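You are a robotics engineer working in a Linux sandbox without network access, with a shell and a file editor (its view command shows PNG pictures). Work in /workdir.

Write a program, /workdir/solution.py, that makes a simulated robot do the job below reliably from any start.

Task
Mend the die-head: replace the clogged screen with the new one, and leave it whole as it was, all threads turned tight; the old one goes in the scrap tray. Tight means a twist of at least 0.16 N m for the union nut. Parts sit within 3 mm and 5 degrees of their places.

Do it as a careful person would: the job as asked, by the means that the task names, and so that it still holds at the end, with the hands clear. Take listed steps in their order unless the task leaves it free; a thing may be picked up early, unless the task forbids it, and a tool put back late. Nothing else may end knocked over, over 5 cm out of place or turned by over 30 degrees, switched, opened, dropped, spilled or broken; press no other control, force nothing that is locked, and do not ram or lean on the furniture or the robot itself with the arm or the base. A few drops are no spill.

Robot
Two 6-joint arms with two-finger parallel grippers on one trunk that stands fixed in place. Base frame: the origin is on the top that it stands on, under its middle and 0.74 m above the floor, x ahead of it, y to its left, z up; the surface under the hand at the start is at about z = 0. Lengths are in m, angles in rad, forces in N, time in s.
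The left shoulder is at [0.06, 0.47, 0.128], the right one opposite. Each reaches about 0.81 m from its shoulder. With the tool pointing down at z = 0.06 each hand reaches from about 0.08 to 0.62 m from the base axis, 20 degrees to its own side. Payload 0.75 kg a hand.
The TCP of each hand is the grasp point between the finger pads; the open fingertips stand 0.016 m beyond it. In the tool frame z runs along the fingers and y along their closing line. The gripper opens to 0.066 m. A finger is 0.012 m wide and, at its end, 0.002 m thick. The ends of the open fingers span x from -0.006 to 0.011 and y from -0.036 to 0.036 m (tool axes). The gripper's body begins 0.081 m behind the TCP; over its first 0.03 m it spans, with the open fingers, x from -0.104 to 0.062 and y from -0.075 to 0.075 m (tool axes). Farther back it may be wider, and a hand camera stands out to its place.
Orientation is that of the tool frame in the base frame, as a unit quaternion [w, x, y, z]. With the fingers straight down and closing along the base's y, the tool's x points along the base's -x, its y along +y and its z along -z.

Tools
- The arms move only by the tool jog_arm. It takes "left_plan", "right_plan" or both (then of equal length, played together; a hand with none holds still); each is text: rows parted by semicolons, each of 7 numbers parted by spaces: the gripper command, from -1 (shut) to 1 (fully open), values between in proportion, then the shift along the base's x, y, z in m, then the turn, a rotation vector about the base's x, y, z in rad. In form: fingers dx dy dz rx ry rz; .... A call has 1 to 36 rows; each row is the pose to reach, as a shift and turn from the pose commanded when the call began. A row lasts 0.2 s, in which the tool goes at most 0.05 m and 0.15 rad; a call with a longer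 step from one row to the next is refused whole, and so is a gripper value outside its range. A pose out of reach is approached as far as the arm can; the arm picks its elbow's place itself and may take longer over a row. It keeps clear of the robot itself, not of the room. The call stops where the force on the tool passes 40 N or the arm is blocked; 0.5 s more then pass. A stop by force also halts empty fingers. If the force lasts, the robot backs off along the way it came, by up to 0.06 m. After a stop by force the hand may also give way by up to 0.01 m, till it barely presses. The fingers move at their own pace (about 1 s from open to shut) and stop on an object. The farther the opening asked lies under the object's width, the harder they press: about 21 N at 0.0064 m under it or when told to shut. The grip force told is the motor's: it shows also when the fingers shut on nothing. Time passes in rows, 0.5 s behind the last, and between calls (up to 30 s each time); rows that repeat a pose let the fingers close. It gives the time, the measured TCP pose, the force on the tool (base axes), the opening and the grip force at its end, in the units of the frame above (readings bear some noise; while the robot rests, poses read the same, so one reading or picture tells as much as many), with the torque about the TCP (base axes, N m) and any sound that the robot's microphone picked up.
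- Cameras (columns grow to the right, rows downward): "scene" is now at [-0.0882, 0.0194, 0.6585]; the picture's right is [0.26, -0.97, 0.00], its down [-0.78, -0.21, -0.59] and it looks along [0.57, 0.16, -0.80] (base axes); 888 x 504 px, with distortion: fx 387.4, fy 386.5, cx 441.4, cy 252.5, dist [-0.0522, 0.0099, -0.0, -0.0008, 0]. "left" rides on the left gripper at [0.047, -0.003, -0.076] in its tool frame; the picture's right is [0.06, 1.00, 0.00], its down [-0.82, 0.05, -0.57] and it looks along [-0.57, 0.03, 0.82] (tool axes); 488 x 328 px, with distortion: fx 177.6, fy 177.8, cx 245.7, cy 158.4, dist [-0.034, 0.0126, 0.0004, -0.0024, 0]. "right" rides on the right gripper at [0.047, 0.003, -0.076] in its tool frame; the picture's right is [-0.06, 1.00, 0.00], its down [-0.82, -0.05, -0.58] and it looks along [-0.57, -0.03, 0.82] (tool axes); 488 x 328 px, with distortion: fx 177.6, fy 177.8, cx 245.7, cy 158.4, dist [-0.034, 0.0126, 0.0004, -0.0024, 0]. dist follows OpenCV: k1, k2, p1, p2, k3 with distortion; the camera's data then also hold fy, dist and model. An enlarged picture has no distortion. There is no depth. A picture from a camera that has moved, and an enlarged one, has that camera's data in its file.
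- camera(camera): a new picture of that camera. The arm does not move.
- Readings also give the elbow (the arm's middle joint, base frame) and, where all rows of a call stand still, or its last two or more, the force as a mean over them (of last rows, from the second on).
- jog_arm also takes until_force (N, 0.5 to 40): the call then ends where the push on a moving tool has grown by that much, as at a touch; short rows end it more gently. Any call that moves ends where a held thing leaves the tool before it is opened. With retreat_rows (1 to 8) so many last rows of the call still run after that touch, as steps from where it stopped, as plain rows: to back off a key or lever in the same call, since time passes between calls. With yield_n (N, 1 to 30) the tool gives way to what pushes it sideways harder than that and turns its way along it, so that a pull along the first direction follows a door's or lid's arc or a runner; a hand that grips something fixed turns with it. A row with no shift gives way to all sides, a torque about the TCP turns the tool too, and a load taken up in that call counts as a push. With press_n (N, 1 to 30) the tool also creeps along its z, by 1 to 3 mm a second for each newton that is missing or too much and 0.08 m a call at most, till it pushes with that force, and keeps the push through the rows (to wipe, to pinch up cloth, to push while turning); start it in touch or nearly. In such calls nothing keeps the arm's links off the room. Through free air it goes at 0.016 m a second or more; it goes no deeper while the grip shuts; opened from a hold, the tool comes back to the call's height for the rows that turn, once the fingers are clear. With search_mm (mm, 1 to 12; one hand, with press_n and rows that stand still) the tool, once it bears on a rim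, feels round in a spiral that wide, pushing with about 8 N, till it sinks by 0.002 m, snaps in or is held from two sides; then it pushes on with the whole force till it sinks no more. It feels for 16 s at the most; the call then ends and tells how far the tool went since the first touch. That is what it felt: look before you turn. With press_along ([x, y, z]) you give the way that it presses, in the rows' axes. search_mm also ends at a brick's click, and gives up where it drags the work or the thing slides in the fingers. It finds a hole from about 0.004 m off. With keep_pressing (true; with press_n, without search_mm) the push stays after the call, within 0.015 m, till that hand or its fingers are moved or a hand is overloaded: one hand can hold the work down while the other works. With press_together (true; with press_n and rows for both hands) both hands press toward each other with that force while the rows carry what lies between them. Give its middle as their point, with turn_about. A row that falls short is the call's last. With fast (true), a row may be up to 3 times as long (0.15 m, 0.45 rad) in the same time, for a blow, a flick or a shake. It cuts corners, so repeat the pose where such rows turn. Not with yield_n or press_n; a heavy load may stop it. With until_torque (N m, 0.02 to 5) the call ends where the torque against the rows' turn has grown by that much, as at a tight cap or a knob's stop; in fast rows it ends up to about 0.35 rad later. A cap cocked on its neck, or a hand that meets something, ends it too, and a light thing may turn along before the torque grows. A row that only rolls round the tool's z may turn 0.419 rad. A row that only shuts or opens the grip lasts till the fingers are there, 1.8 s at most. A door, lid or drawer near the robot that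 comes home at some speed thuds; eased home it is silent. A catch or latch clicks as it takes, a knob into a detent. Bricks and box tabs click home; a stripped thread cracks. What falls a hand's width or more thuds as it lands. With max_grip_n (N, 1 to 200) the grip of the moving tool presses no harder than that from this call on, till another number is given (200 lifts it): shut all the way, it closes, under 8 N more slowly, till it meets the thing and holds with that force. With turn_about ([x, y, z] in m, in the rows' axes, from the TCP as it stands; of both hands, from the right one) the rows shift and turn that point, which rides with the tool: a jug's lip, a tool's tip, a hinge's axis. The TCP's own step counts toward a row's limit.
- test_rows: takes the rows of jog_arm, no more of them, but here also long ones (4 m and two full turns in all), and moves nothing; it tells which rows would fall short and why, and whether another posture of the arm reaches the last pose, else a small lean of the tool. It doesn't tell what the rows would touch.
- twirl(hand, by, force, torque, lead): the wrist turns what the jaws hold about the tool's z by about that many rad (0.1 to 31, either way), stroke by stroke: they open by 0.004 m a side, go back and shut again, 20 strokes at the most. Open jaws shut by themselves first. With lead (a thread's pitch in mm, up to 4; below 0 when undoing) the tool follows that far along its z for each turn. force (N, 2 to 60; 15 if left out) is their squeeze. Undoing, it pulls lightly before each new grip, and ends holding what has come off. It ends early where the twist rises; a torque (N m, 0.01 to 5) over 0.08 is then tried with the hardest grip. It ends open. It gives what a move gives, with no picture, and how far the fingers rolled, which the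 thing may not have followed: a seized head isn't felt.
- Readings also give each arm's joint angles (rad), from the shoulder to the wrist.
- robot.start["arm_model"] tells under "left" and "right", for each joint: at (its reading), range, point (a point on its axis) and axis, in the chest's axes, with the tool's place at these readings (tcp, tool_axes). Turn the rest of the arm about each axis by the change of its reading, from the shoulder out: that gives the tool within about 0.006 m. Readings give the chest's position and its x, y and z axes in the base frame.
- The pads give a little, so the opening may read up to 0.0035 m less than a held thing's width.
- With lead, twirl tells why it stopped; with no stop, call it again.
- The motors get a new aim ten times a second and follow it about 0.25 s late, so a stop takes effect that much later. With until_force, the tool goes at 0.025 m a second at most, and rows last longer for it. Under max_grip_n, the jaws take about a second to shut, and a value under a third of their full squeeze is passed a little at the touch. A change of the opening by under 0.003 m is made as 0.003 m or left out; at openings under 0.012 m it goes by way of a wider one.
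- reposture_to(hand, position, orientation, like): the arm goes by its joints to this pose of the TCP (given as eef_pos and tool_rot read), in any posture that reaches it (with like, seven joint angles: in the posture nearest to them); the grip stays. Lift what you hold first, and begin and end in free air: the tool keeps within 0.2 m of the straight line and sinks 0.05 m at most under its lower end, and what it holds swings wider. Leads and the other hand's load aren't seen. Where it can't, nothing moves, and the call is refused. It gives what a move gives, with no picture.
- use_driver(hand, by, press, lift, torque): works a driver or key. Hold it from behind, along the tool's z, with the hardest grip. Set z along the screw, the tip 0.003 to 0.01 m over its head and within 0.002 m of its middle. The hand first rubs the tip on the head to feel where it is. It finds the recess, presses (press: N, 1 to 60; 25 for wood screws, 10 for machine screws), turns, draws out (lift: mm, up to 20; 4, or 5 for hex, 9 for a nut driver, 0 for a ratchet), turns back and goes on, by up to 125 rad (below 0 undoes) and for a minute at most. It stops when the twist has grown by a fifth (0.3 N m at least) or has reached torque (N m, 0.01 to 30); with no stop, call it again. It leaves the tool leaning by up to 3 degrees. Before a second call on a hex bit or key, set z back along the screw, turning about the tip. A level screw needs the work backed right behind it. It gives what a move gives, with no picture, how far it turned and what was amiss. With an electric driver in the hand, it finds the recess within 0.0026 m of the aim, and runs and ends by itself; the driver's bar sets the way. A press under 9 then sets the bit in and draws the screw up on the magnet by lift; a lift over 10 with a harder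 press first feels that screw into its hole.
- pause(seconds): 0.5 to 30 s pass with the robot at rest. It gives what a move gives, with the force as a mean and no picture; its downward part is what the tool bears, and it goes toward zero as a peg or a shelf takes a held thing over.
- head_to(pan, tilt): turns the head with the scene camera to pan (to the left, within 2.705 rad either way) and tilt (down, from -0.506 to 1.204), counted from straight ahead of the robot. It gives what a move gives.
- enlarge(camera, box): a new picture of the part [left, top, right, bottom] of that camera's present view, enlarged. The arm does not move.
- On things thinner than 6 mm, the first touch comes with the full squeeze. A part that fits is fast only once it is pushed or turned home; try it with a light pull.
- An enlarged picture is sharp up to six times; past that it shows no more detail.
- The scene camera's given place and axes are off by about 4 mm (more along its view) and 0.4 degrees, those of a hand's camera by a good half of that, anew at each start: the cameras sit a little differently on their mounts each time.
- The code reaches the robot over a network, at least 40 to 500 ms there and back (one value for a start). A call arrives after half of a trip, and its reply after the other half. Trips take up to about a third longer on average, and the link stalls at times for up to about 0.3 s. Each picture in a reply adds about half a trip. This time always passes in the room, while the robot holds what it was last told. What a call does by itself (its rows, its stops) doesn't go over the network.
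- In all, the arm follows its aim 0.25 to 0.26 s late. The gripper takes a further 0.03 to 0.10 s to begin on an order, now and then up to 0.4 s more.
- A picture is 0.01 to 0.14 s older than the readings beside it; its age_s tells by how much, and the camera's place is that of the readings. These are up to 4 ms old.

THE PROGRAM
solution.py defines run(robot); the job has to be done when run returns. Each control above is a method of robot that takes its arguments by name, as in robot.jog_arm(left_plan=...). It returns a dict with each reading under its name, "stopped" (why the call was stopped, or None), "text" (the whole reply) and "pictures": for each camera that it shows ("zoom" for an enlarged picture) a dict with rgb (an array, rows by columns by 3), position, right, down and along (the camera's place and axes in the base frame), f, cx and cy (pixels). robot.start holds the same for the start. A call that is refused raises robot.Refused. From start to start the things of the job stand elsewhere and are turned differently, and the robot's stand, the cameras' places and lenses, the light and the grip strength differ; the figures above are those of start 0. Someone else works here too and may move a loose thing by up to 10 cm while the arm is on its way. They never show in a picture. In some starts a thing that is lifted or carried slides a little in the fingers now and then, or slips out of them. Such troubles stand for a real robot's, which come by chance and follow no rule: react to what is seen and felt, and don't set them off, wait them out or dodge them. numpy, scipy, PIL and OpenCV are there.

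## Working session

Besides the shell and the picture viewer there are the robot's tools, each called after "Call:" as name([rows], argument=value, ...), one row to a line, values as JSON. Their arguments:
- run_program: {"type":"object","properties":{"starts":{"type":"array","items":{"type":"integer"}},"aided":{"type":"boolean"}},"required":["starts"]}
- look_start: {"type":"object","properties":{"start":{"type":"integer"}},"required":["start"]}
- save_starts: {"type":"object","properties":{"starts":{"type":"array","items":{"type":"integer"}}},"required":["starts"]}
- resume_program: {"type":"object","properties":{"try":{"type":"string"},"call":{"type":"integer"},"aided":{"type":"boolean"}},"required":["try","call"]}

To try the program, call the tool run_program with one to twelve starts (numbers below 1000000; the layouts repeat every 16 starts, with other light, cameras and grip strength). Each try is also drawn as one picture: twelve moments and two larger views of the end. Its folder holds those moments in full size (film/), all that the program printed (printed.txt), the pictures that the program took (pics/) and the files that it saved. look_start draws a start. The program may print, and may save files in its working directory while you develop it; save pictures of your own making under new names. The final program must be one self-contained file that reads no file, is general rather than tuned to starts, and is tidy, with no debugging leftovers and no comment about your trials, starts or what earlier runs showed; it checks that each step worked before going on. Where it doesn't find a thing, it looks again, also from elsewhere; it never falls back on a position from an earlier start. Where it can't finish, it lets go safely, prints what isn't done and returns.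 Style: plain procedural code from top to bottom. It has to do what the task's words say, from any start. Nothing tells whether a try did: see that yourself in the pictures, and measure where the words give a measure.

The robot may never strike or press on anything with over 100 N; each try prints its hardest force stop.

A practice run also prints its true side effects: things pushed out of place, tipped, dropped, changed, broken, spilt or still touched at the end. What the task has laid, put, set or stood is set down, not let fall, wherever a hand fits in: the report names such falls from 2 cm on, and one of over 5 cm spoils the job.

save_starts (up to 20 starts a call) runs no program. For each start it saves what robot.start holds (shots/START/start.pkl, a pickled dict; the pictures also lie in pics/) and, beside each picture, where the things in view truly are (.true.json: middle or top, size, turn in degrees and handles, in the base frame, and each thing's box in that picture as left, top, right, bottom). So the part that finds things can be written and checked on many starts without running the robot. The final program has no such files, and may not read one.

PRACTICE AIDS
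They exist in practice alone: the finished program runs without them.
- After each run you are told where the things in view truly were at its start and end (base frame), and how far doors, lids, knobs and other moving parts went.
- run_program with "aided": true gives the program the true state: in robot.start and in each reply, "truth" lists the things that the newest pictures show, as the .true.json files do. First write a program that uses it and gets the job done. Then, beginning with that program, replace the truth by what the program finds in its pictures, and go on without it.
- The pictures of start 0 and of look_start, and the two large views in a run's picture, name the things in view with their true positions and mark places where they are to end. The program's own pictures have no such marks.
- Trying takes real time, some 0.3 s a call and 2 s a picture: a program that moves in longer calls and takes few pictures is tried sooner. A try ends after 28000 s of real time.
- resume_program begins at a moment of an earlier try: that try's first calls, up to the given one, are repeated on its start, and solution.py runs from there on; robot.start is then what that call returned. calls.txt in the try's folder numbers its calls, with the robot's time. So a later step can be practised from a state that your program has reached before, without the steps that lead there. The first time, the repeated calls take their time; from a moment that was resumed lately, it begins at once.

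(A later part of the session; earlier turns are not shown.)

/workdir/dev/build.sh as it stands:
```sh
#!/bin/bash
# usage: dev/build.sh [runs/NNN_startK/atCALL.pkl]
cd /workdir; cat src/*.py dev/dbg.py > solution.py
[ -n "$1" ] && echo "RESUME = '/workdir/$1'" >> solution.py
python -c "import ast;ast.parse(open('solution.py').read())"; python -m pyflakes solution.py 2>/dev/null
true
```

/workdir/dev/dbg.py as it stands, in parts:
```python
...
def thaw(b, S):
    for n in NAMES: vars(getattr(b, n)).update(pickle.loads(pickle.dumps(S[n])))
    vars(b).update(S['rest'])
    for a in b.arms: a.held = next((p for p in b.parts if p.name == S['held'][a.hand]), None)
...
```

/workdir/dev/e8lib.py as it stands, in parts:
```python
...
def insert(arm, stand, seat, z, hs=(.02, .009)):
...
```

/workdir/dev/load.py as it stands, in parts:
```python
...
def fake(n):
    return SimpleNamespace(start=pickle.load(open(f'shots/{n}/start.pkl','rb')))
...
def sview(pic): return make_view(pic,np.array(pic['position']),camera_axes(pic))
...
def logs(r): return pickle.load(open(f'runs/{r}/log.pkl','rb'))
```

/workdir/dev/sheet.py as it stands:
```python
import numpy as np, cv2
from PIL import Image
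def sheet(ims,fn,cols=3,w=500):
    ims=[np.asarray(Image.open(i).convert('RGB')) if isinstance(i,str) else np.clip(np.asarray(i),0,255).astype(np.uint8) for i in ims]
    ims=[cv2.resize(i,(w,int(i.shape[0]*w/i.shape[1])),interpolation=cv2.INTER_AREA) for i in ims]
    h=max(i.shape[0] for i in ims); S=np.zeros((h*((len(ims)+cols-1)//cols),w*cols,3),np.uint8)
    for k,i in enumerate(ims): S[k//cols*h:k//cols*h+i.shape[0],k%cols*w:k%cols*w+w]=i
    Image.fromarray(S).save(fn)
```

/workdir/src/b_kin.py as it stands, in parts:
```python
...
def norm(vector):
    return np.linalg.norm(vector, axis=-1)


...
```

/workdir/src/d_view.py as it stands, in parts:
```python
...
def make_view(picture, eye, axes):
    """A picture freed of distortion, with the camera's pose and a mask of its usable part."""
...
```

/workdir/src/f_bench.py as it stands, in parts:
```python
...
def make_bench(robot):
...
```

View /workdir/runs/021_start2/film.png

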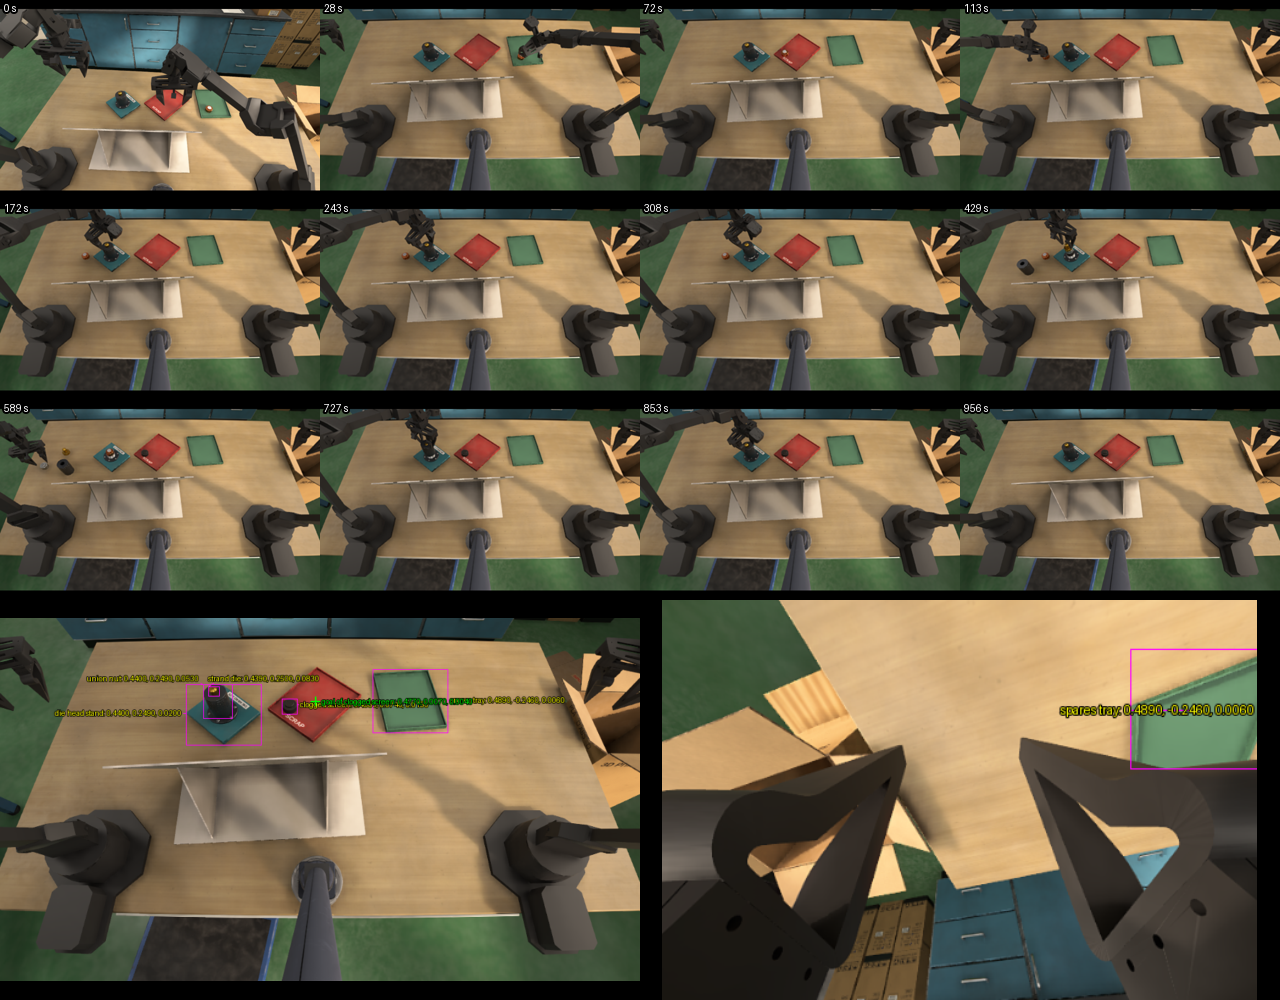

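```bash
cd /workdir; grep -v -E "settle|truth|  slab|  aim|  part" runs/021_start2/notes.txt | cut -c1-130 | awk '!/turned 0.20|travel/' | head -170; du -sh runs/021_start2
```

```text
[0] ===== find the things t 0
[3] fingers left [-0.6  2.   0.5] 0.94
[6] fingers right [0.9 1.  2. ] 0.88
[8] scene die-head [447.6 255.  -14.2] 0.87
[8] scene scrap tray [483.4   9.5 -14.7] 1.0
[8] scene spares tray [ 495.1 -246.   -13.8] 1.0
[10] spot new screen [ 431.2 -218.4    4. ] 0.73
[10] ===== fetch the new screen t 15.8
[10] way new screen right 0.6000000000000001 0.0 [451.4  76.    4. ] ease 24 False
[23] shut t 41.4 p [ 434.5 -226.8   24.7] F [-1.0, -0.7, 2.9] open 0.0369 25.9
[25]   held [ 7.4 -0.2 20.5] [-32.7   0.2] 0.69 0.0369
[27]   held [ 7.4 -0.3 20.4] [-32.6   0.3] 0.74 0.0369
[30]   down 1.8 [458.2  74.5   5.3]
[31]   down 0.2 [459.1  75.6   5.2]
[36] way new screen left 0.5 0.0 [445. 400.   0.] ease 28 True
[49] shut t 92.4 p [460.8  87.   25.5] F [-2.9, 1.1, 3.9] open 0.0369 26.2
[51]   held [ 5.9  0.1 21.9] [-27.5   0.2] 0.74 0.0369
[53]   held [ 5.9  0.1 21.8] [-27.4   0.2] 0.65 0.0369
[55]   down 4.2 [445.1 399.6   0.9]
[56]   down 2.7 [446.3 399.5  -1.7]
[57]   down 0.4 [448.8 398.9  -2.1]
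[62] ===== undo the union nut t 115.5
[72] turned -3.20 [0.14, 0.26, -0.15] [10.3, -5.5, -1.5] 0.054
[75] NUT 22.85 [ 6.1  0.5 16. ]
[80] turned -3.20 [0.3, 0.31, -0.19] [12.5, -7.7, -1.5] 0.0543
[83] NUT 24.06 [ 5.8  0.3 15.1]
[88] turned -3.20 [0.32, 0.48, -0.17] [11.2, -7.9, -0.2] 0.0543
[91] NUT 25.08 [ 5.4  0.7 14.6]
[105] turned -3.20 [0.06, -0.2, -0.16] [11.4, -6.6, -0.1] 0.0546
[108] NUT 26.15 [ 5.7  0.5 15.1]
[116] turned -3.20 [0.32, 0.43, -0.18] [12.2, -6.6, -0.2] 0.0546
[119] NUT 27.12 [ 3.6  0.3 16.9]
[130] turned -3.20 [0.22, 0.23, -0.16] [10.7, -5.5, -0.9] 0.0543
[133] NUT 28.15 [ 5.6  0.4 16.9]
[141] turned -3.20 [0.23, 0.11, -0.15] [12.7, -8.4, -1.5] 0.0543
[144] NUT 29.18 [ 3.2  0.5 15.1]
[149] turned -3.20 [-0.07, -0.1, -0.08] [9.3, -4.5, -2.9] 0.0543
[152] NUT 30.16 [ 5.7  0.3 15.8]
[160] turned -3.20 [-0.06, 0.08, -0.08] [10.7, -5.9, 0.2] 0.0546
[163] NUT 30.03 [ 3.5  0.1 18. ]
[165] ===== take off the union nut t 354.1
[165] way union nut left 0.0 0.0 [355. 460.   0.] ease 40 True
[189] shut t 384.5 p [441.9 251.   86.6] F [0.6, -0.2, 3.2] open 0.0546 26.0
[191]   held [ 3.1  0.1 57.8] [ 0.4 -0.1] 0.85 0.0546
[191]   off axis [-1.6  1.  36.6] [ 0.2 -0.3]
[193]   held [ 3.2 -0.  57.7] [0.4 0.1] 0.85 0.0546
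[193]   off axis [-0.8  0.3 53.8] [ 0.2 -0.1]
[195]   held [ 3.2  0.2 57.8] [ 0.4 -0.2] 0.84 0.0546
[195]   off axis [-0.5  0.7 79.5] [-0.  -0.3]
[197]   held [ 3.1  0.3 57.8] [ 0.5 -0.2] 0.85 0.0546
[197]   off axis [ -0.6   0.1 104.3] [ 0.2 -0.1]
[199]   held [ 3.1  0.3 57.8] [ 0.4 -0.2] 0.84 0.0546
[201]   held [ 3.1  0.3 57.8] [ 0.5 -0.2] 0.88 0.0546
[203]   down 4.4 [355.4 460.5  -0.5]
[204]   down 0.4 [356.  460.7  -1. ]
[209] ===== take off the strand die t 415.7
[209] way strand die left 0.0 0.0 [475. 505.   0.] ease 40 True
[223] shut t 436.7 p [441.8 251.1  96.9] F [0.9, -1.6, 5.0] open 0.0189 25.8
[225]   held [ 3.5  0.2 31.4] [ 0.4 -0.3] 0.83 0.0189
[225]   off axis [-1.6  2.3 72.5] [-0.  -0.5]
[227]   held [ 3.5  0.2 31.4] [ 0.3 -0.3] 0.84 0.0189
[229]   held [ 3.4  0.2 31.4] [ 0.6 -0.5] 0.78 0.0189
[231]   down 4.1 [475.6 505.4  -1. ]
[232]   down 0.3 [475.7 505.3  -1.3]
[237] ===== take off the breaker plate t 459.1
[237] way breaker plate left 0.0 0.0 [385. 595.   0.] ease 40 True
[245] shut t 473.7 p [442.8 251.1  71. ] F [4.1, -3.7, 6.2] open 0.0372 26.3
[247]   held [ 4.4  0.1 21.5] [ 0.5 -0.4] 0.83 0.0372
[247]   off axis [-1.2  1.3 57.3] [-0.6  0.1]
[249]   held [ 4.4  0.1 21.6] [ 0.5 -0.1] 0.86 0.0372
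[251]   held [ 4.3  0.1 21.7] [ 0.5 -0.3] 0.86 0.0372
[253]   down 4.4 [384.8 594.3  -0.3]
[254]   down 1.1 [385.  594.6  -1.4]
[259] ===== put the clogged screen in the scrap tray t 496.6
[259] way clogged screen left 0.5 0.0 [463.2  86.5   4. ] ease 26 True
[268] shut t 512.7 p [439.5 259.5  53.7] F [-1.0, 1.6, 2.8] open 0.0369 26.1
[270]   held [ 5.   0.2 20.5] [-26.6  -0.6] 0.85 0.0369
[270]   off axis [ 0.4 -0.1 42.6] [-0.9  0.5]
[272]   held [ 5.   0.2 20.6] [-26.6  -0.6] 0.85 0.0369
[274]   held [ 5.   0.2 20.6] [-26.6  -0.6] 0.84 0.0369
[277]   down 2.1 [464.5  84.    5.4]
[278]   down 0.5 [465.1  83.5   4.9]
[283] ===== put on the new screen t 534.9
[283] way new screen left 0.0 0.0 [443.8 257.1  34. ] ease 27 True
[288] no part new screen 0.488883551864467
[295] shut t 553.5 p [448.5 391.4  22.2] F [5.9, -1.2, -0.5] open 0.0366 26.1
[297]   held [ 3.5  0.1 22.2] [0.3 0. ] 0.78 0.0366
[299]   held [ 3.6  0.1 22.2] [0.4 0. ] 0.82 0.0366
[299]   off axis [ 5.9 -7.5 55.1] [-0.2 -0.6]
[302]   held [ 3.6  0.1 22.2] [0.4 0.1] 0.75 0.0366
[302]   off axis [-2.   1.9 51.8] [-0.2  0.2]
[304]   held [ 3.6  0.1 22.2] [0.4 0.1] 0.76 0.0366
[304]   off axis [ 0.5  0.5 50.8] [0.  0.1]
[307]   held [ 3.5  0.  22.3] [0.3 0.2] 0.72 0.0366
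[307]   off axis [-0.4 -0.2 42.6] [ 0.2 -0.2]
[309]   held [ 3.5  0.1 22.2] [ 1.  -0.1] 0.79 0.0366
[309]   off axis [-0.2 -0.5 33.6] [-0.7  0.2]
[314] ===== put on the breaker plate t 579.8
[314] way breaker plate left 0.0 0.0 [439.3 252.6  50. ] ease 40 True
[323] shut t 595.3 p [387.  595.5  21.7] F [2.9, 0.6, -0.1] open 0.0369 26.3
[325]   held [ 3.3  0.1 21.8] [ 0.4 -0.5] 0.84 0.0369
[327]   held [ 3.4  0.1 21.8] [ 0.4 -0.6] 0.84 0.0369
[327]   off axis [ 1.  -0.6 71. ] [ 0.1 -0.5]
[330]   held [ 3.4  0.1 21.7] [ 0.2 -0.8] 0.82 0.0369
[330]   off axis [-1.6  1.5 65.9] [-0.2 -0.6]
[333]   held [ 3.4  0.1 21.7] [ 0.3 -0.8] 0.84 0.0369
[333]   off axis [ 1.2 -0.2 67.6] [ 0.1 -0.1]
[336]   held [ 3.4  0.1 21.6] [ 0.4 -0.9] 0.84 0.0369
[336]   off axis [-0.6 -0.6 57.9] [0.1 0.2]
[338]   held [ 3.6  0.  21.4] [ 0.3 -0.5] 0.81 0.0369
[338]   off axis [ 0.2 -0.2 50.4] [0.3 0.3]
[343] ===== put on the strand die t 624.6
[343] way strand die left 0.0 0.0 [439.3 252.2  66. ] ease 40 True
[351] shut t 638.2 p [479.1 505.2  32.8] F [2.9, 0.4, 4.7] open 0.0189 26.0
[353]   held [ 3.9  0.1 33.2] [ 0.2 -0.1] 0.81 0.0189
[355]   held [ 4.   0.  33.1] [0. 0.] 0.84 0.0189
[355]   off axis [-1.4 -1.  87.3] [ 0.1 -0. ]
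[357]   held [ 4.   0.1 33. ] [ 0.2 -0. ] 0.84 0.0189
[357]   off axis [-1.3 -0.4 81.8] [ 0.1 -0.3]
[359]   held [ 4.1  0.1 33.1] [-0.1 -0. ] 0.83 0.0189
[359]   off axis [-0.1  0.1 75.2] [0.3 0.1]
[361]   held [ 4.1  0.1 33.1] [-0.3 -0.1] 0.81 0.0189
[361]   off axis [ 0.   0.4 65.5] [ 0.3 -0.1]
[366] ===== put on the union nut t 660.9
[366] way union nut left 0.0 0.0 [439.  252.2  30. ] ease 40 True
[377] shut t 678.1 p [359.9 459.8  57.3] F [0.8, 0.1, 1.3] open 0.0546 25.5
[379]   held [ 4.3  0.2 57.4] [ 0.4 -0.1] 0.87 0.0546
[381]   held [ 4.4  0.1 57.4] [ 0.4 -0. ] 0.82 0.0546
[381]   off axis [  1.    1.1 116.3] [ 0.  -0.3]
[383]   held [ 4.4  0.2 57.4] [ 0.4 -0.1] 0.84 0.0546
[383]   off axis [ -0.2   0.  111.2] [ 0.3 -0.2]
[385]   held [ 4.3  0.1 57.4] [ 0.4 -0. ] 0.84 0.0546
[385]   off axis [ -1.4   0.2 104.9] [ 0.1 -0.2]
[389]   held [ 4.4  0.1 57.4] [ 0.4 -0. ] 0.85 0.0546
[389]   off axis [  0.4   0.3 104.5] [-0.   0.1]
[394]   held [ 4.3  0.1 57.4] [0.4 0. ] 0.84 0.0546
[394]   off axis [-0.2 -1.4 83.4] [ 0.2 -0.1]
[397]   held [ 4.4  0.1 57.4] [ 0.3 -0. ] 0.84 0.0546
[397]   off axis [-1.   0.6 82.6] [-0.1  0.1]
[404]   held [ 4.3  0.1 57.4] [0.4 0. ] 0.85 0.0546
[404]   off axis [-0.1 -1.1 82.9] [0.2 0.1]
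[408]   held [ 4.4 -0.1 57.4] [0.3 0.1] 0.85 0.0546
[408]   off axis [-1.  -0.  61.7] [0.1 0. ]
[414]   held [ 4.4 -0.1 57.4] [0.3 0.2] 0.84 0.0546
[414]   off axis [-0.3 -0.2 62. ] [0.2 0. ]
[418]   held [ 4.4  0.  57.4] [0.3 0. ] 0.86 0.0546
[418]   off axis [-0.3  0.6 40.7] [ 0. -0.]
[420]   held [ 4.2  0.2 57.8] [ 0.2 -0.1] 0.81 0.0546
[420]   off axis [-0.  -0.2 30. ] [-0.1 -0.1]
[425] ===== tighten the union nut t 740.4
[435] turned 3.20 [0.23, 0.36, 0.07] [12.2, -5.2, -1.1] 0.0546
[438] NUT 29.17 [ 5.4 -0.4 16.5]
[445] turned 3.20 [0.25, 0.36, 0.12] [12.8, -5.9, -0.8] 0.0546
[448] NUT 28.16 [ 4.1  0.1 15.6]
[453] turned 3.20 [0.23, 0.22, 0.15] [11.7, -5.2, 0.0] 0.054
[456] NUT 27.13 [ 6.1 -0.3 15. ]
[461] turned 3.20 [0.23, 0.42, 0.14] [12.3, -4.8, -0.6] 0.0543
[464] NUT 26.07 [ 5.2  0.1 16.5]
[469] turned 3.20 [-0.05, -0.19, 0.14] [9.0, -3.8, -2.6] 0.0543
[472] NUT 25.11 [ 5.   0.1 15. ]
[477] turned 3.20 [0.16, 0.42, 0.13] [10.5, -6.0, -0.6] 0.0546
[480] NUT 24.11 [ 5.7 -0.5 15.4]
[487] turned 3.20 [0.27, 0.37, 0.11] [11.5, -4.9, 0.0] 0.0546
[490] NUT 23.08 [ 5.4 -0.4 14.8]
[510] turned 0.05 [-0.07, -0.49, 0.29] [-6.3, 3.9, 0.9] 0.0543
[511] turned 0.05 [-0.06, -0.5, 0.36] [-4.9, 3.7, 0.2] 0.0543
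[512] turned 0.05 [-0.07, -0.49, 0.37] [-5.9, 4.5, 1.3] 0.0543
[513] turned 0.05 [-0.07, -0.41, 0.4] [-2.2, 1.6, 2.5] 0.0543
[514] turned 0.05 [-0.08, -0.43, 0.42] [-1.6, 1.4, 2.4] 0.0543
[517] NUT 22.31 [ 2.9 -0.  17.2]
73M	runs/021_start2
```

```bash
cd /workdir; ls src runs | tail -22; sed -n '/\[490\] NUT/,$p' runs/021_start2/notes.txt | grep -E "turned|truth|NUT" | cut -c1-170; grep travel runs/021_start2/notes.txt | awk '{print $(NF-2),$NF}' | tr '\n' ';'
```

```text
019_start27
020_start28
020_start29
020_start30
020_start31
020_start45
020_start61
021_start2

src:
a_head.py
b_kin.py
c_move.py
d_view.py
e_fit.py
f_bench.py
g_scene.py
g_sight.py
h_plan.py
i_handle.py
j_thread.py
k_main.py
[490] NUT 23.08 [ 5.4 -0.4 14.8]
[490]     truth [('die head stand', [0.44, 0.249, 0.02], 49.0, 0), ('union nut', [0.44, 0.249, 0.054], 55.0, 0)]
[498] turned 0.20 [-0.04, -0.14, 0.13] [-9.0, 5.0, -0.7] 0.0543
[499] turned 0.20 [-0.03, -0.06, 0.17] [-8.9, 6.1, 0.3] 0.0543
[500] turned 0.20 [-0.22, -0.19, 0.17] [-8.3, 5.6, -0.9] 0.0543
[501] turned 0.20 [0.15, 0.03, 0.17] [-8.1, 4.5, -0.3] 0.0543
[502] turned 0.20 [0.13, 0.06, 0.15] [-8.2, 5.2, 0.2] 0.0543
[503] turned 0.20 [-0.1, -0.17, 0.14] [-10.4, 6.3, 0.7] 0.0543
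[504] turned 0.20 [0.06, 0.01, 0.19] [-7.3, 5.5, -0.1] 0.0543
[505] turned 0.20 [0.4, -0.32, 0.1] [-7.8, 4.9, 0.0] 0.0543
[506] turned 0.20 [0.32, -0.43, 0.12] [-8.9, 5.2, -0.1] 0.0543
[507] turned 0.20 [-0.07, -0.18, 0.19] [-8.2, 5.4, 0.1] 0.0543
[508] turned 0.20 [0.21, -0.46, 0.12] [-5.2, 3.6, 1.1] 0.0543
[509] turned 0.20 [0.14, -0.51, 0.23] [-1.2, 2.4, 2.9] 0.0543
[510] turned 0.05 [-0.07, -0.49, 0.29] [-6.3, 3.9, 0.9] 0.0543
[511] turned 0.05 [-0.06, -0.5, 0.36] [-4.9, 3.7, 0.2] 0.0543
[512] turned 0.05 [-0.07, -0.49, 0.37] [-5.9, 4.5, 1.3] 0.0543
[513] turned 0.05 [-0.07, -0.41, 0.4] [-2.2, 1.6, 2.5] 0.0543
[514] turned 0.05 [-0.08, -0.43, 0.42] [-1.6, 1.4, 2.4] 0.0543
[517] NUT 22.31 [ 2.9 -0.  17.2]
[517]     truth [('die head stand', [0.44, 0.249, 0.02], 49.0, 0), ('union nut', [0.44, 0.249, 0.053], -94.0, 0)]
0 37;0 27;0 37;20 25;90 23;35 24;0 31;20 19;0 28;10 18;0 25;10 18;0 29;5 20;10 25;10 18;5 26;15 19;5 26;10 18;5 26;20 18;0 32;0 26;
```

Call:
run_program(starts=[0,1,3,4,5,7,13,14], aided=true)

```text
start 0: the program ran to its end; ended at 813 s after 495 calls; force stops 0; side effects: none; picture: runs/022_start0/film.png
truly, at the start (base frame, m): die head stand middle [0.523, 0.289, 0.02], turned 82.0 degrees; new screen middle [0.583, -0.304, 0.015], turned -24.0 degrees; strand die middle [0.523, 0.289, 0.083], turned 82.0 degrees; union nut middle [0.523, 0.289, 0.053], turned 82.0 degrees; scrap tray top [0.53, -0.018, 0.004], turned -139.0 degrees; die head leaflet middle [0.197, 0.076, 0.133], turned 96.0 degrees; scrap tray middle [0.53, -0.018, 0.006], turned -139.0 degrees; spares tray middle [0.579, -0.27, 0.006], turned 85.0 degrees
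truly, at the end (base frame, m): die head stand middle [0.522, 0.29, 0.02], turned 82.0 degrees; strand die middle [0.522, 0.29, 0.083], turned 82.0 degrees; union nut middle [0.522, 0.29, 0.053], turned -72.0 degrees; clogged screen middle [0.512, 0.006, 0.015], turned 56.0 degrees; scrap tray top [0.53, -0.018, 0.004], turned -139.0 degrees; spares tray middle [0.579, -0.27, 0.006], turned 85.0 degrees
ENDED 495 t 812.8

start 1: the program ran to its end; ended at 5 s after 4 calls; force stops 0; side effects: none; picture: runs/022_start1/film.png
truly, at the start (base frame, m): die head stand middle [0.497, 0.202, 0.02], turned 69.0 degrees; new screen middle [0.608, -0.293, 0.015], turned -160.0 degrees; strand die middle [0.497, 0.202, 0.083], turned 69.0 degrees; union nut middle [0.497, 0.202, 0.053], turned 69.0 degrees; scrap tray top [0.577, -0.031, 0.004], turned 70.0 degrees; die head leaflet middle [0.203, 0.026, 0.133], turned 99.0 degrees; scrap tray middle [0.577, -0.031, 0.006], turned 70.0 degrees; spares tray middle [0.54, -0.261, 0.006], turned 104.0 degrees
truly, at the end (base frame, m): die head stand middle [0.497, 0.202, 0.02], turned 69.0 degrees; new screen middle [0.608, -0.293, 0.015], turned -160.0 degrees; strand die middle [0.497, 0.202, 0.083], turned 69.0 degrees; union nut middle [0.497, 0.202, 0.053], turned 69.0 degrees; scrap tray top [0.577, -0.031, 0.004], turned 70.0 degrees; die head leaflet middle [0.203, 0.026, 0.133], turned 99.0 degrees; scrap tray middle [0.577, -0.031, 0.006], turned 70.0 degrees; spares tray middle [0.54, -0.261, 0.006], turned 104.0 degrees
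CRASH 4 Refused('it found no way there; nothing moved')

start 3: the program ran to its end; ended at 798 s after 595 calls; force stops 0; side effects: none; picture: runs/022_start3/film.png
truly, at the start (base frame, m): die head stand middle [0.537, 0.226, 0.02], turned 112.0 degrees; strand die middle [0.537, 0.226, 0.083], turned 112.0 degrees; union nut middle [0.537, 0.226, 0.053], turned 112.0 degrees; scrap tray top [0.568, 0.01, 0.004], turned -74.0 degrees; die head leaflet middle [0.201, 0.08, 0.133], turned 82.0 degrees; scrap tray middle [0.568, 0.01, 0.006], turned -74.0 degrees; spares tray middle [0.548, -0.233, 0.006], turned 96.0 degrees
truly, at the end (base frame, m): die head stand middle [0.537, 0.226, 0.02], turned 112.0 degrees; strand die middle [0.537, 0.226, 0.083], turned 113.0 degrees; union nut middle [0.537, 0.226, 0.053], turned -39.0 degrees; clogged screen middle [0.535, -0.04, 0.015], turned 73.0 degrees; scrap tray top [0.568, 0.01, 0.004], turned -74.0 degrees; spares tray middle [0.548, -0.233, 0.006], turned 96.0 degrees
ENDED 595 t 797.5

start 4: the program ran to its end; ended at 802 s after 499 calls; force stops 0; side effects: none; picture: runs/022_start4/film.png
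truly, at the start (base frame, m): die head stand middle [0.557, 0.259, 0.02], turned 72.0 degrees; new screen middle [0.565, -0.187, 0.015], turned -78.0 degrees; strand die middle [0.557, 0.259, 0.083], turned 72.0 degrees; union nut middle [0.557, 0.259, 0.053], turned 72.0 degrees; scrap tray top [0.574, 0.019, 0.004], turned 143.0 degrees; die head leaflet middle [0.206, 0.019, 0.133], turned 93.0 degrees; scrap tray middle [0.574, 0.019, 0.006], turned 143.0 degrees; spares tray middle [0.515, -0.248, 0.006], turned 93.0 degrees
truly, at the end (base frame, m): die head stand middle [0.558, 0.259, 0.02], turned 72.0 degrees; strand die middle [0.559, 0.259, 0.083], turned 71.0 degrees; union nut middle [0.558, 0.259, 0.053], turned -83.0 degrees; clogged screen middle [0.545, 0.042, 0.015], turned 53.0 degrees; scrap tray top [0.574, 0.019, 0.004], turned 143.0 degrees; spares tray middle [0.515, -0.247, 0.006], turned 93.0 degrees
ENDED 499 t 801.7

start 5: the program ran to its end; ended at 760 s after 549 calls; force stops 0; side effects: none; picture: runs/022_start5/film.png
truly, at the start (base frame, m): die head stand middle [0.566, 0.267, 0.02], turned 119.0 degrees; new screen middle [0.535, -0.197, 0.015], turned 68.0 degrees; strand die middle [0.566, 0.267, 0.083], turned 119.0 degrees; union nut middle [0.566, 0.267, 0.053], turned 119.0 degrees; scrap tray top [0.541, 0.013, 0.004], turned 115.0 degrees; die head leaflet middle [0.215, 0.103, 0.133], turned 99.0 degrees; scrap tray middle [0.541, 0.013, 0.006], turned 115.0 degrees; spares tray middle [0.488, -0.257, 0.006], turned 110.0 degrees
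truly, at the end (base frame, m): die head stand middle [0.566, 0.267, 0.02], turned 119.0 degrees; strand die middle [0.566, 0.267, 0.083], turned 122.0 degrees; union nut middle [0.566, 0.267, 0.053], turned 141.0 degrees; clogged screen middle [0.552, 0.06, 0.015], turned 102.0 degrees; scrap tray top [0.541, 0.013, 0.004], turned 115.0 degrees; spares tray middle [0.488, -0.257, 0.006], turned 110.0 degrees
ENDED 549 t 760.0

start 7: the program ran to its end; ended at 6 s after 4 calls; force stops 0; side effects: none; picture: runs/022_start7/film.png
truly, at the start (base frame, m): die head stand middle [0.464, 0.301, 0.02], turned 119.0 degrees; new screen middle [0.557, -0.224, 0.015], turned -93.0 degrees; strand die middle [0.464, 0.301, 0.083], turned 119.0 degrees; union nut middle [0.464, 0.301, 0.053], turned 119.0 degrees; scrap tray top [0.45, 0.043, 0.004], turned 87.0 degrees; die head leaflet middle [0.208, 0.106, 0.133], turned 86.0 degrees; scrap tray middle [0.45, 0.043, 0.006], turned 87.0 degrees; spares tray middle [0.494, -0.171, 0.006], turned 71.0 degrees
truly, at the end (base frame, m): die head stand middle [0.464, 0.301, 0.02], turned 119.0 degrees; new screen middle [0.557, -0.224, 0.015], turned -93.0 degrees; strand die middle [0.464, 0.301, 0.083], turned 119.0 degrees; union nut middle [0.464, 0.301, 0.053], turned 119.0 degrees; scrap tray top [0.45, 0.043, 0.004], turned 87.0 degrees; die head leaflet middle [0.208, 0.106, 0.133], turned 86.0 degrees; scrap tray middle [0.45, 0.043, 0.006], turned 87.0 degrees; spares tray middle [0.494, -0.171, 0.006], turned 71.0 degrees
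CRASH 4 Refused('it found no way there; nothing moved')

start 13: the program ran to its end; ended at 33 s after 25 calls; force stops 0; side effects: none; picture: runs/022_start13/film.png
truly, at the start (base frame, m): die head stand middle [0.067, 0.247, 0.02], turned 90.0 degrees; new screen middle [0.062, -0.144, 0.015], turned -104.0 degrees; strand die middle [0.067, 0.247, 0.083], turned 90.0 degrees; union nut middle [0.067, 0.247, 0.053], turned 90.0 degrees; scrap tray top [0.183, 0.058, 0.004], turned -92.0 degrees
truly, at the end (base frame, m): die head stand middle [0.067, 0.247, 0.02], turned 90.0 degrees; new screen middle [0.102, -0.105, 0.019], turned -97.0 degrees; strand die middle [0.067, 0.247, 0.083], turned 90.0 degrees; union nut middle [0.067, 0.247, 0.053], turned 90.0 degrees; scrap tray top [0.183, 0.058, 0.004], turned -92.0 degrees; scrap tray middle [0.183, 0.058, 0.006], turned -92.0 degrees; spares tray middle [0.1, -0.18, 0.006], turned 58.0 degrees; die head leaflet middle [-0.198, 0.12, 0.133], turned 82.0 degrees
CRASH 25 Mishap('stopped in row 6 (left hand): the held thing left the tool; the commanded pose is now the measured one')

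start 14: the program ran to its end; ended at 73 s after 62 calls; force stops 0; side effects: none; picture: runs/022_start14/film.png
truly, at the start (base frame, m): die head stand middle [0.479, 0.271, 0.02], turned 93.0 degrees; new screen middle [0.43, -0.204, 0.015], turned 80.0 degrees; strand die middle [0.479, 0.271, 0.083], turned 93.0 degrees; union nut middle [0.479, 0.271, 0.053], turned 93.0 degrees; scrap tray top [0.461, 0.04, 0.004], turned -135.0 degrees; spares tray middle [0.501, -0.248, 0.006], turned 101.0 degrees; die head leaflet middle [0.198, 0.047, 0.133], turned 88.0 degrees; scrap tray middle [0.461, 0.04, 0.006], turned -135.0 degrees
truly, at the end (base frame, m): die head stand middle [0.479, 0.271, 0.02], turned 93.0 degrees; new screen middle [0.46, 0.086, 0.015], turned 96.0 degrees; strand die middle [0.479, 0.271, 0.083], turned 93.0 degrees; union nut middle [0.479, 0.271, 0.053], turned 93.0 degrees; scrap tray top [0.461, 0.04, 0.004], turned -135.0 degrees; scrap tray middle [0.461, 0.04, 0.006], turned -135.0 degrees; die head leaflet middle [0.198, 0.047, 0.133], turned 88.0 degrees; spares tray middle [0.5, -0.248, 0.006], turned 101.0 degrees
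CRASH 62 Mishap('stopped in row 7 (left hand): the held thing left the tool; the commanded pose is now the measured one')
```

```bash
cd /workdir; for n in 13 14; do tail -42 runs/022_start$n/notes.txt | grep '^\[' | cut -c1-190; tail -3 runs/022_start$n/calls.txt | cut -c1-420; done; cat runs/022_start1/calls.txt | cut -c1-300; python - <<'E'
exec(open('/workdir/dev/load.py').read())
for n in range(16):
    b=make_bench(fake(n)); print(n,[(a.read_place*1e3, round(norm(a.read_place-.2*a.read_axes[:,2]-a.shoulder),3)) for a in b.arms])
E
```

```text
[10] ===== fetch the new screen t 7.5
[10] way new screen left 0.4 0.0 [205. 310.   0.] ease 32 True
[11] travel left [  64.8 -149.1   76.4] hump 0 room 38
[14]   part new screen [  62.9 -143.7    4. ] [-0.  0.] rise 0.2 [-1.7  1.   0. ] 0.75
[14]   slab spares tray [ 101.7 -182.8    0. ] rise 1.4 [-1.1  0.6 -0. ] 1.0
[15]    settle [-0.4 -0.9 -0.2]
[16]   part new screen [  62.9 -143.7    4. ] [-0.  0.] rise 0.3 [-1.3  0.9  0. ] 0.82
[16]   aim [-0.4 -0.8  0.9]
[17]    settle [ 1.1 -0.3  0.1]
[18]    settle [ 0.6 -1.3  0.4]
[19]    settle [-1.3 -0.6 -0. ]
[20]    settle [ 0.  -0.   0.6]
[21]   part new screen [  62.8 -144.1    4. ] [-0.  0.] rise -0.5 [-1.4  1.   0. ] 0.84
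[21]   aim [-0.1 -0.4  1.4]
[22] shut t 28.7 p [  62.8 -142.3   25.4] F [-0.5, 11.7, 0.4] open 0.0372 21.5
[22]     truth [('new screen', [0.062, -0.144, 0.015], -104.0, 0)]
[24]   held [ 6.5  0.2 20.4] [-22.3  -0.2] 0.83 0.0372
[24] travel left [203.6 311.4  49.3] hump 0 room 23
[25] !! jog_arm stopped in row 6 (left hand): the held thing left the tool; the commanded pose is now the measured one []
[25] Traceback (most recent call last):
23 30.3 s jog_arm
24 30.4 s enlarge
25 33.0 s jog_arm
[48]   part new screen [439.2  14.4   4. ] [ 0. -0.] rise -2.3 [1.7 1.7 0. ] 0.8
[48]   aim [-0.  -0.5  1.7]
[49]    settle [ 0.6  1.2 -3.8]
[50]    settle [-0.7  1.5 -4.7]
[51]    settle [0.6 1.  0.6]
[52]    settle [ 1.6  2.3 -5.2]
[53]    settle [-1.8 -0.3 -5. ]
[54]    settle [-1.2 -1.1  1.4]
[55]   part new screen [438.5  14.6   4. ] [ 0. -0.] rise -1.0 [1.7 1.6 0. ] 0.78
[55]   aim [-1.9 -0.9  0.1]
[56]    settle [ 1.  -0.5 -1.7]
[57]    settle [ 0.  -0.7 -1.6]
[58]   part new screen [439.3  14.7   4. ] [-0.  0.] rise -1.9 [1.7 1.7 0. ] 0.8
[58]   aim [ 0.8 -0.6 -0.7]
[59] shut t 68.6 p [434.7  17.9  24.7] F [-5.0, 6.4, 1.2] open 0.0369 33.2
[59]     truth [('new screen', [0.438, 0.015, 0.015], 94.0, 0)]
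[61]   held [ 4.7  0.4 21.1] [-27.7  -0.3] 0.7 0.0369
[61] travel left [453.9 415.6  48.7] hump 95 room 23
[62] !! jog_arm stopped in row 7 (left hand): the held thing left the tool; the commanded pose is now the measured one []
[62] Traceback (most recent call last):
60 70.2 s jog_arm
61 70.2 s enlarge
62 73.1 s jog_arm
1 0.8 s reposture_to
2 4.6 s jog_arm
3 4.7 s enlarge
0 [(array([188.9, 704.2, 299.2]), np.float64(0.46)), (array([285.8, -23.3, 231.1]), np.float64(0.589))]
1 [(array([356.4, 218. , 233.1]), np.float64(0.497)), (array([349. , -41.2, 231.3]), np.float64(0.604))]
2 [(array([279.1, 312.7, 357.6]), np.float64(0.509)), (array([286.5, -14.2, 230.9]), np.float64(0.596))]
3 [(array([396.3, 337.9, 233.8]), np.float64(0.476)), (array([285.4, -24.6, 231.4]), np.float64(0.588))]
4 [(array([301.7, 290.9, 315.1]), np.float64(0.492)), (array([285.7, -25.5, 231. ]), np.float64(0.588))]
5 [(array([343.9, 323.8, 288.6]), np.float64(0.484)), (array([286.1, -28. , 231.3]), np.float64(0.586))]
6 [(array([250.9, 780.3, 266.3]), np.float64(0.501)), (array([286.9, -10.4, 231.3]), np.float64(0.6))]
7 [(array([275.4, 315.4, 331.8]), np.float64(0.485)), (array([287. ,  -4.5, 231.2]), np.float64(0.604))]
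8 [(array([302.5, 290.4, 330.1]), np.float64(0.505)), (array([283.4, -45.6, 268.8]), np.float64(0.592))]
9 [(array([281.2, 215.8, 299.4]), np.float64(0.504)), (array([287.3, -20.8, 231.3]), np.float64(0.592))]
10 [(array([288.5, 206.1, 308.3]), np.float64(0.518)), (array([347. , -55.5, 231. ]), np.float64(0.592))]
11 [(array([319.3, 270.7, 270.5]), np.float64(0.476)), (array([285.9, -20.3, 231.3]), np.float64(0.592))]
12 [(array([347.6, 285.2, 268.7]), np.float64(0.485)), (array([287.3,  -3.4, 233. ]), np.float64(0.605))]
13 [(array([289.1, 426.5, 315.6]), np.float64(0.454)), (array([ 394.9, -469.5,  202.5]), np.float64(0.436))]
14 [(array([369.8, 374.2, 234.1]), np.float64(0.449)), (array([ 394.9, -470.3,  202.7]), np.float64(0.436))]
15 [(array([355.2, 305.7, 234.2]), np.float64(0.459)), (array([285.9, -22.5, 231.2]), np.float64(0.59))]
```

```bash
cd /workdir && cat >> dev/load.py <<'E'
def pic(l):
    p=dict(l['pic']); p['rgb']=cv2.imdecode(p['rgb'],1); return p
def replay(r,l):
    "bench, arm, view of a log entry"
    b=make_bench(SimpleNamespace(start=pickle.load(open(f'runs/{r}/first.pkl','rb')))); thaw(b,l['bench']); p=pic(l)
    if not l['hand']: return b,None,sview(p)
    a=getattr(b,l['hand']); return b,a,make_view(p,a.eye,a.eye_axes)
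def tagged(l):
    im=pic(l)['rgb'].copy(); cv2.putText(im,str(l['call']),(5,20),0,.7,(0,0,255),2); return im
E
cat > dev/pics.py <<'E'
# usage: pics.py run:from:to ...
exec(open('dev/load.py').read())
ims=[]
for a in sys.argv[1:]:
    r,lo,hi=a.split(':'); ims+=[tagged(l) for l in logs(r) if int(lo)<=l['call']<=int(hi)]
sheet(ims,'my/a.png',min(len(ims),3 if len(ims)<10 else 4),440 if len(ims)<10 else 350)
E
python dev/pics.py 022_start13:17:30 022_start14:52:70
```

```text
(no output)
```

View /workdir/my/a.png

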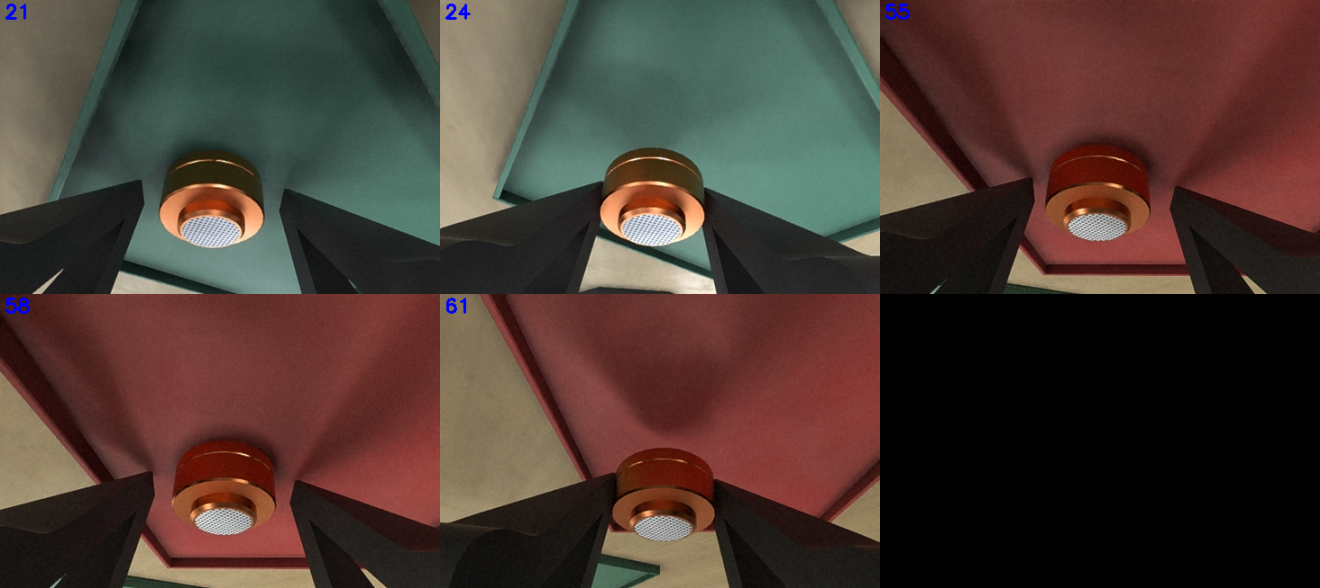

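```bash
cd /workdir && for n in 0 3 4 5; do echo "== $n"; grep -E "!!|no part|no slab|way " runs/022_start$n/notes.txt | cut -c1-150 | grep -v "way \(union\|strand\|breaker\)"; grep -m1 shut runs/022_start$n/notes.txt; sed -n '/tighten the/,$p' runs/022_start$n/notes.txt | awk '/turned/{printf "%s:%s ",$3,$6} /NUT/{printf "N%s\n",$3}' | tr -d ']' | tail -4; done; ls runs/022_start13/film; python - <<'E'
import sys; sys.path.insert(0,'/workdir/dev')
from sheet import sheet
from PIL import Image
import numpy as np
sheet([np.asarray(Image.open(f'/workdir/runs/022_start{n}/film.png').convert('RGB'))[600:] for n in (13,14)],'/workdir/my/b.png',1,1280)
E
```

```text
== 0
[10] way new screen right 0.4 0.0 [385.  55.   0.] ease 28 False
[34] way new screen left 0.2 0.0 [505. 445.   0.] ease 36 True
[236] way clogged screen left 0.5 0.0 [514.3   5.3   4. ] ease 29 True
[259] way new screen left 0.0 -0.4 [522.1 286.7  34. ] ease 29 True
[264] no part new screen 0.5044986783768519
[290] no part breaker plate 0.056237637033795605
[22] shut t 33.2 p [ 581.3 -297.    25.3] F [-8.4, -3.3, 0.5] open 0.037 20.6
3.20:0.15 N25.06
3.20:0.18 N24.19
3.20:0.15 N23.21
0.20:0.13 0.20:0.16 0.20:0.16 0.20:0.17 0.20:0.18 0.20:0.16 0.20:0.21 0.20:0.14 0.20:0.21 0.20:0.16 0.20:0.12 0.20:0.17 0.20:0.29 0.05:0.31 0.05:0.35 0.05:0.38 0.05:0.38 0.05:0.42 0.05:0.45 N22.32
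== 3
[10] way new screen right 0.30000000000000004 0.0 [385.  40.   0.] ease 23 False
[34] way new screen left 0.4 0.0 [490. 400.   0.] ease 27 True
[237] way clogged screen left 0.4 0.0 [400.  55.   0.] ease 28 False
[268] way clogged screen right 0.5 0.0 [544.5 -35.6   4. ] ease 27 True
[295] way new screen left 0.0 0.0 [538.1 226.5  34. ] ease 37 True
[301] no part new screen 0.4535835963536885
[307] no part new screen 0.5485959240424731
[335] no part breaker plate 0.3666870664940639
[22] shut t 29.2 p [ 630.1 -279.4   33.2] F [1.2, -0.4, 7.4] open 0.0362 33.2
3.20:0.18 N25.12
3.20:0.15 N24.14
3.20:0.22 N23.19
0.20:0.16 0.20:0.12 0.20:0.16 0.20:0.17 0.20:0.13 0.20:0.18 0.20:0.19 0.20:0.13 0.20:0.15 0.20:0.13 0.20:0.12 0.20:0.15 0.20:0.38 0.05:0.35 0.05:0.38 0.05:0.39 0.05:0.42 N22.25
== 4
[10] way new screen right 0.2 0.0 [385.  -5.   0.] ease 26 False
[36] way new screen left 0.30000000000000004 0.0 [505. 415.   0.] ease 32 True
[226] way clogged screen left 0.5 0.0 [541.4  37.8   4. ] ease 29 True
[254] way new screen left 0.0 -0.4 [558.2 258.4  34. ] ease 32 True
[24] shut t 35.4 p [ 563.4 -181.6   31.9] F [0.5, 0.3, 3.5] open 0.0363 33.2
3.20:0.16 N25.28
3.20:0.18 N24.21
3.20:0.08 N23.11
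0.20:0.16 0.20:0.14 0.20:0.15 0.20:0.16 0.20:0.17 0.20:0.18 0.20:0.18 0.20:0.16 0.20:0.13 0.20:0.14 0.20:0.12 0.20:0.18 0.20:0.33 0.05:0.36 0.05:0.42 0.05:0.44 0.05:0.45 0.05:0.44 N22.31
== 5
[10] way new screen right 0.6000000000000001 -0.4 [415. 100.   0.] ease 11 False
[31] way new screen left 0.1 0.0 [505. 430.   0.] ease 38 True
[236] way clogged screen left 0.5 0.0 [552.3  61.4   4. ] ease 27 True
[266] way new screen left 0.1 -0.4 [569.3 271.1  34. ] ease 29 True
[20] shut t 28.7 p [ 533.  -202.6   24.7] F [0.1, 0.7, 3.1] open 0.0367 33.1
3.20:0.11 N25.20
3.20:0.15 N24.16
3.20:0.14 N23.21
0.20:0.12 0.20:0.12 0.20:0.12 0.20:0.14 0.20:0.07 0.20:0.09 0.20:0.11 0.20:0.14 0.20:0.17 0.20:0.11 0.20:0.12 0.20:0.19 0.20:0.32 0.05:0.38 0.05:0.39 0.05:0.38 0.05:0.37 N22.15
00_0s.png
01_6s.png
02_6s.png
03_8s.png
04_8s.png
05_8s.png
06_20s.png
07_20s.png
08_25s.png
09_30s.png
10_30s.png
11_33s.png
```

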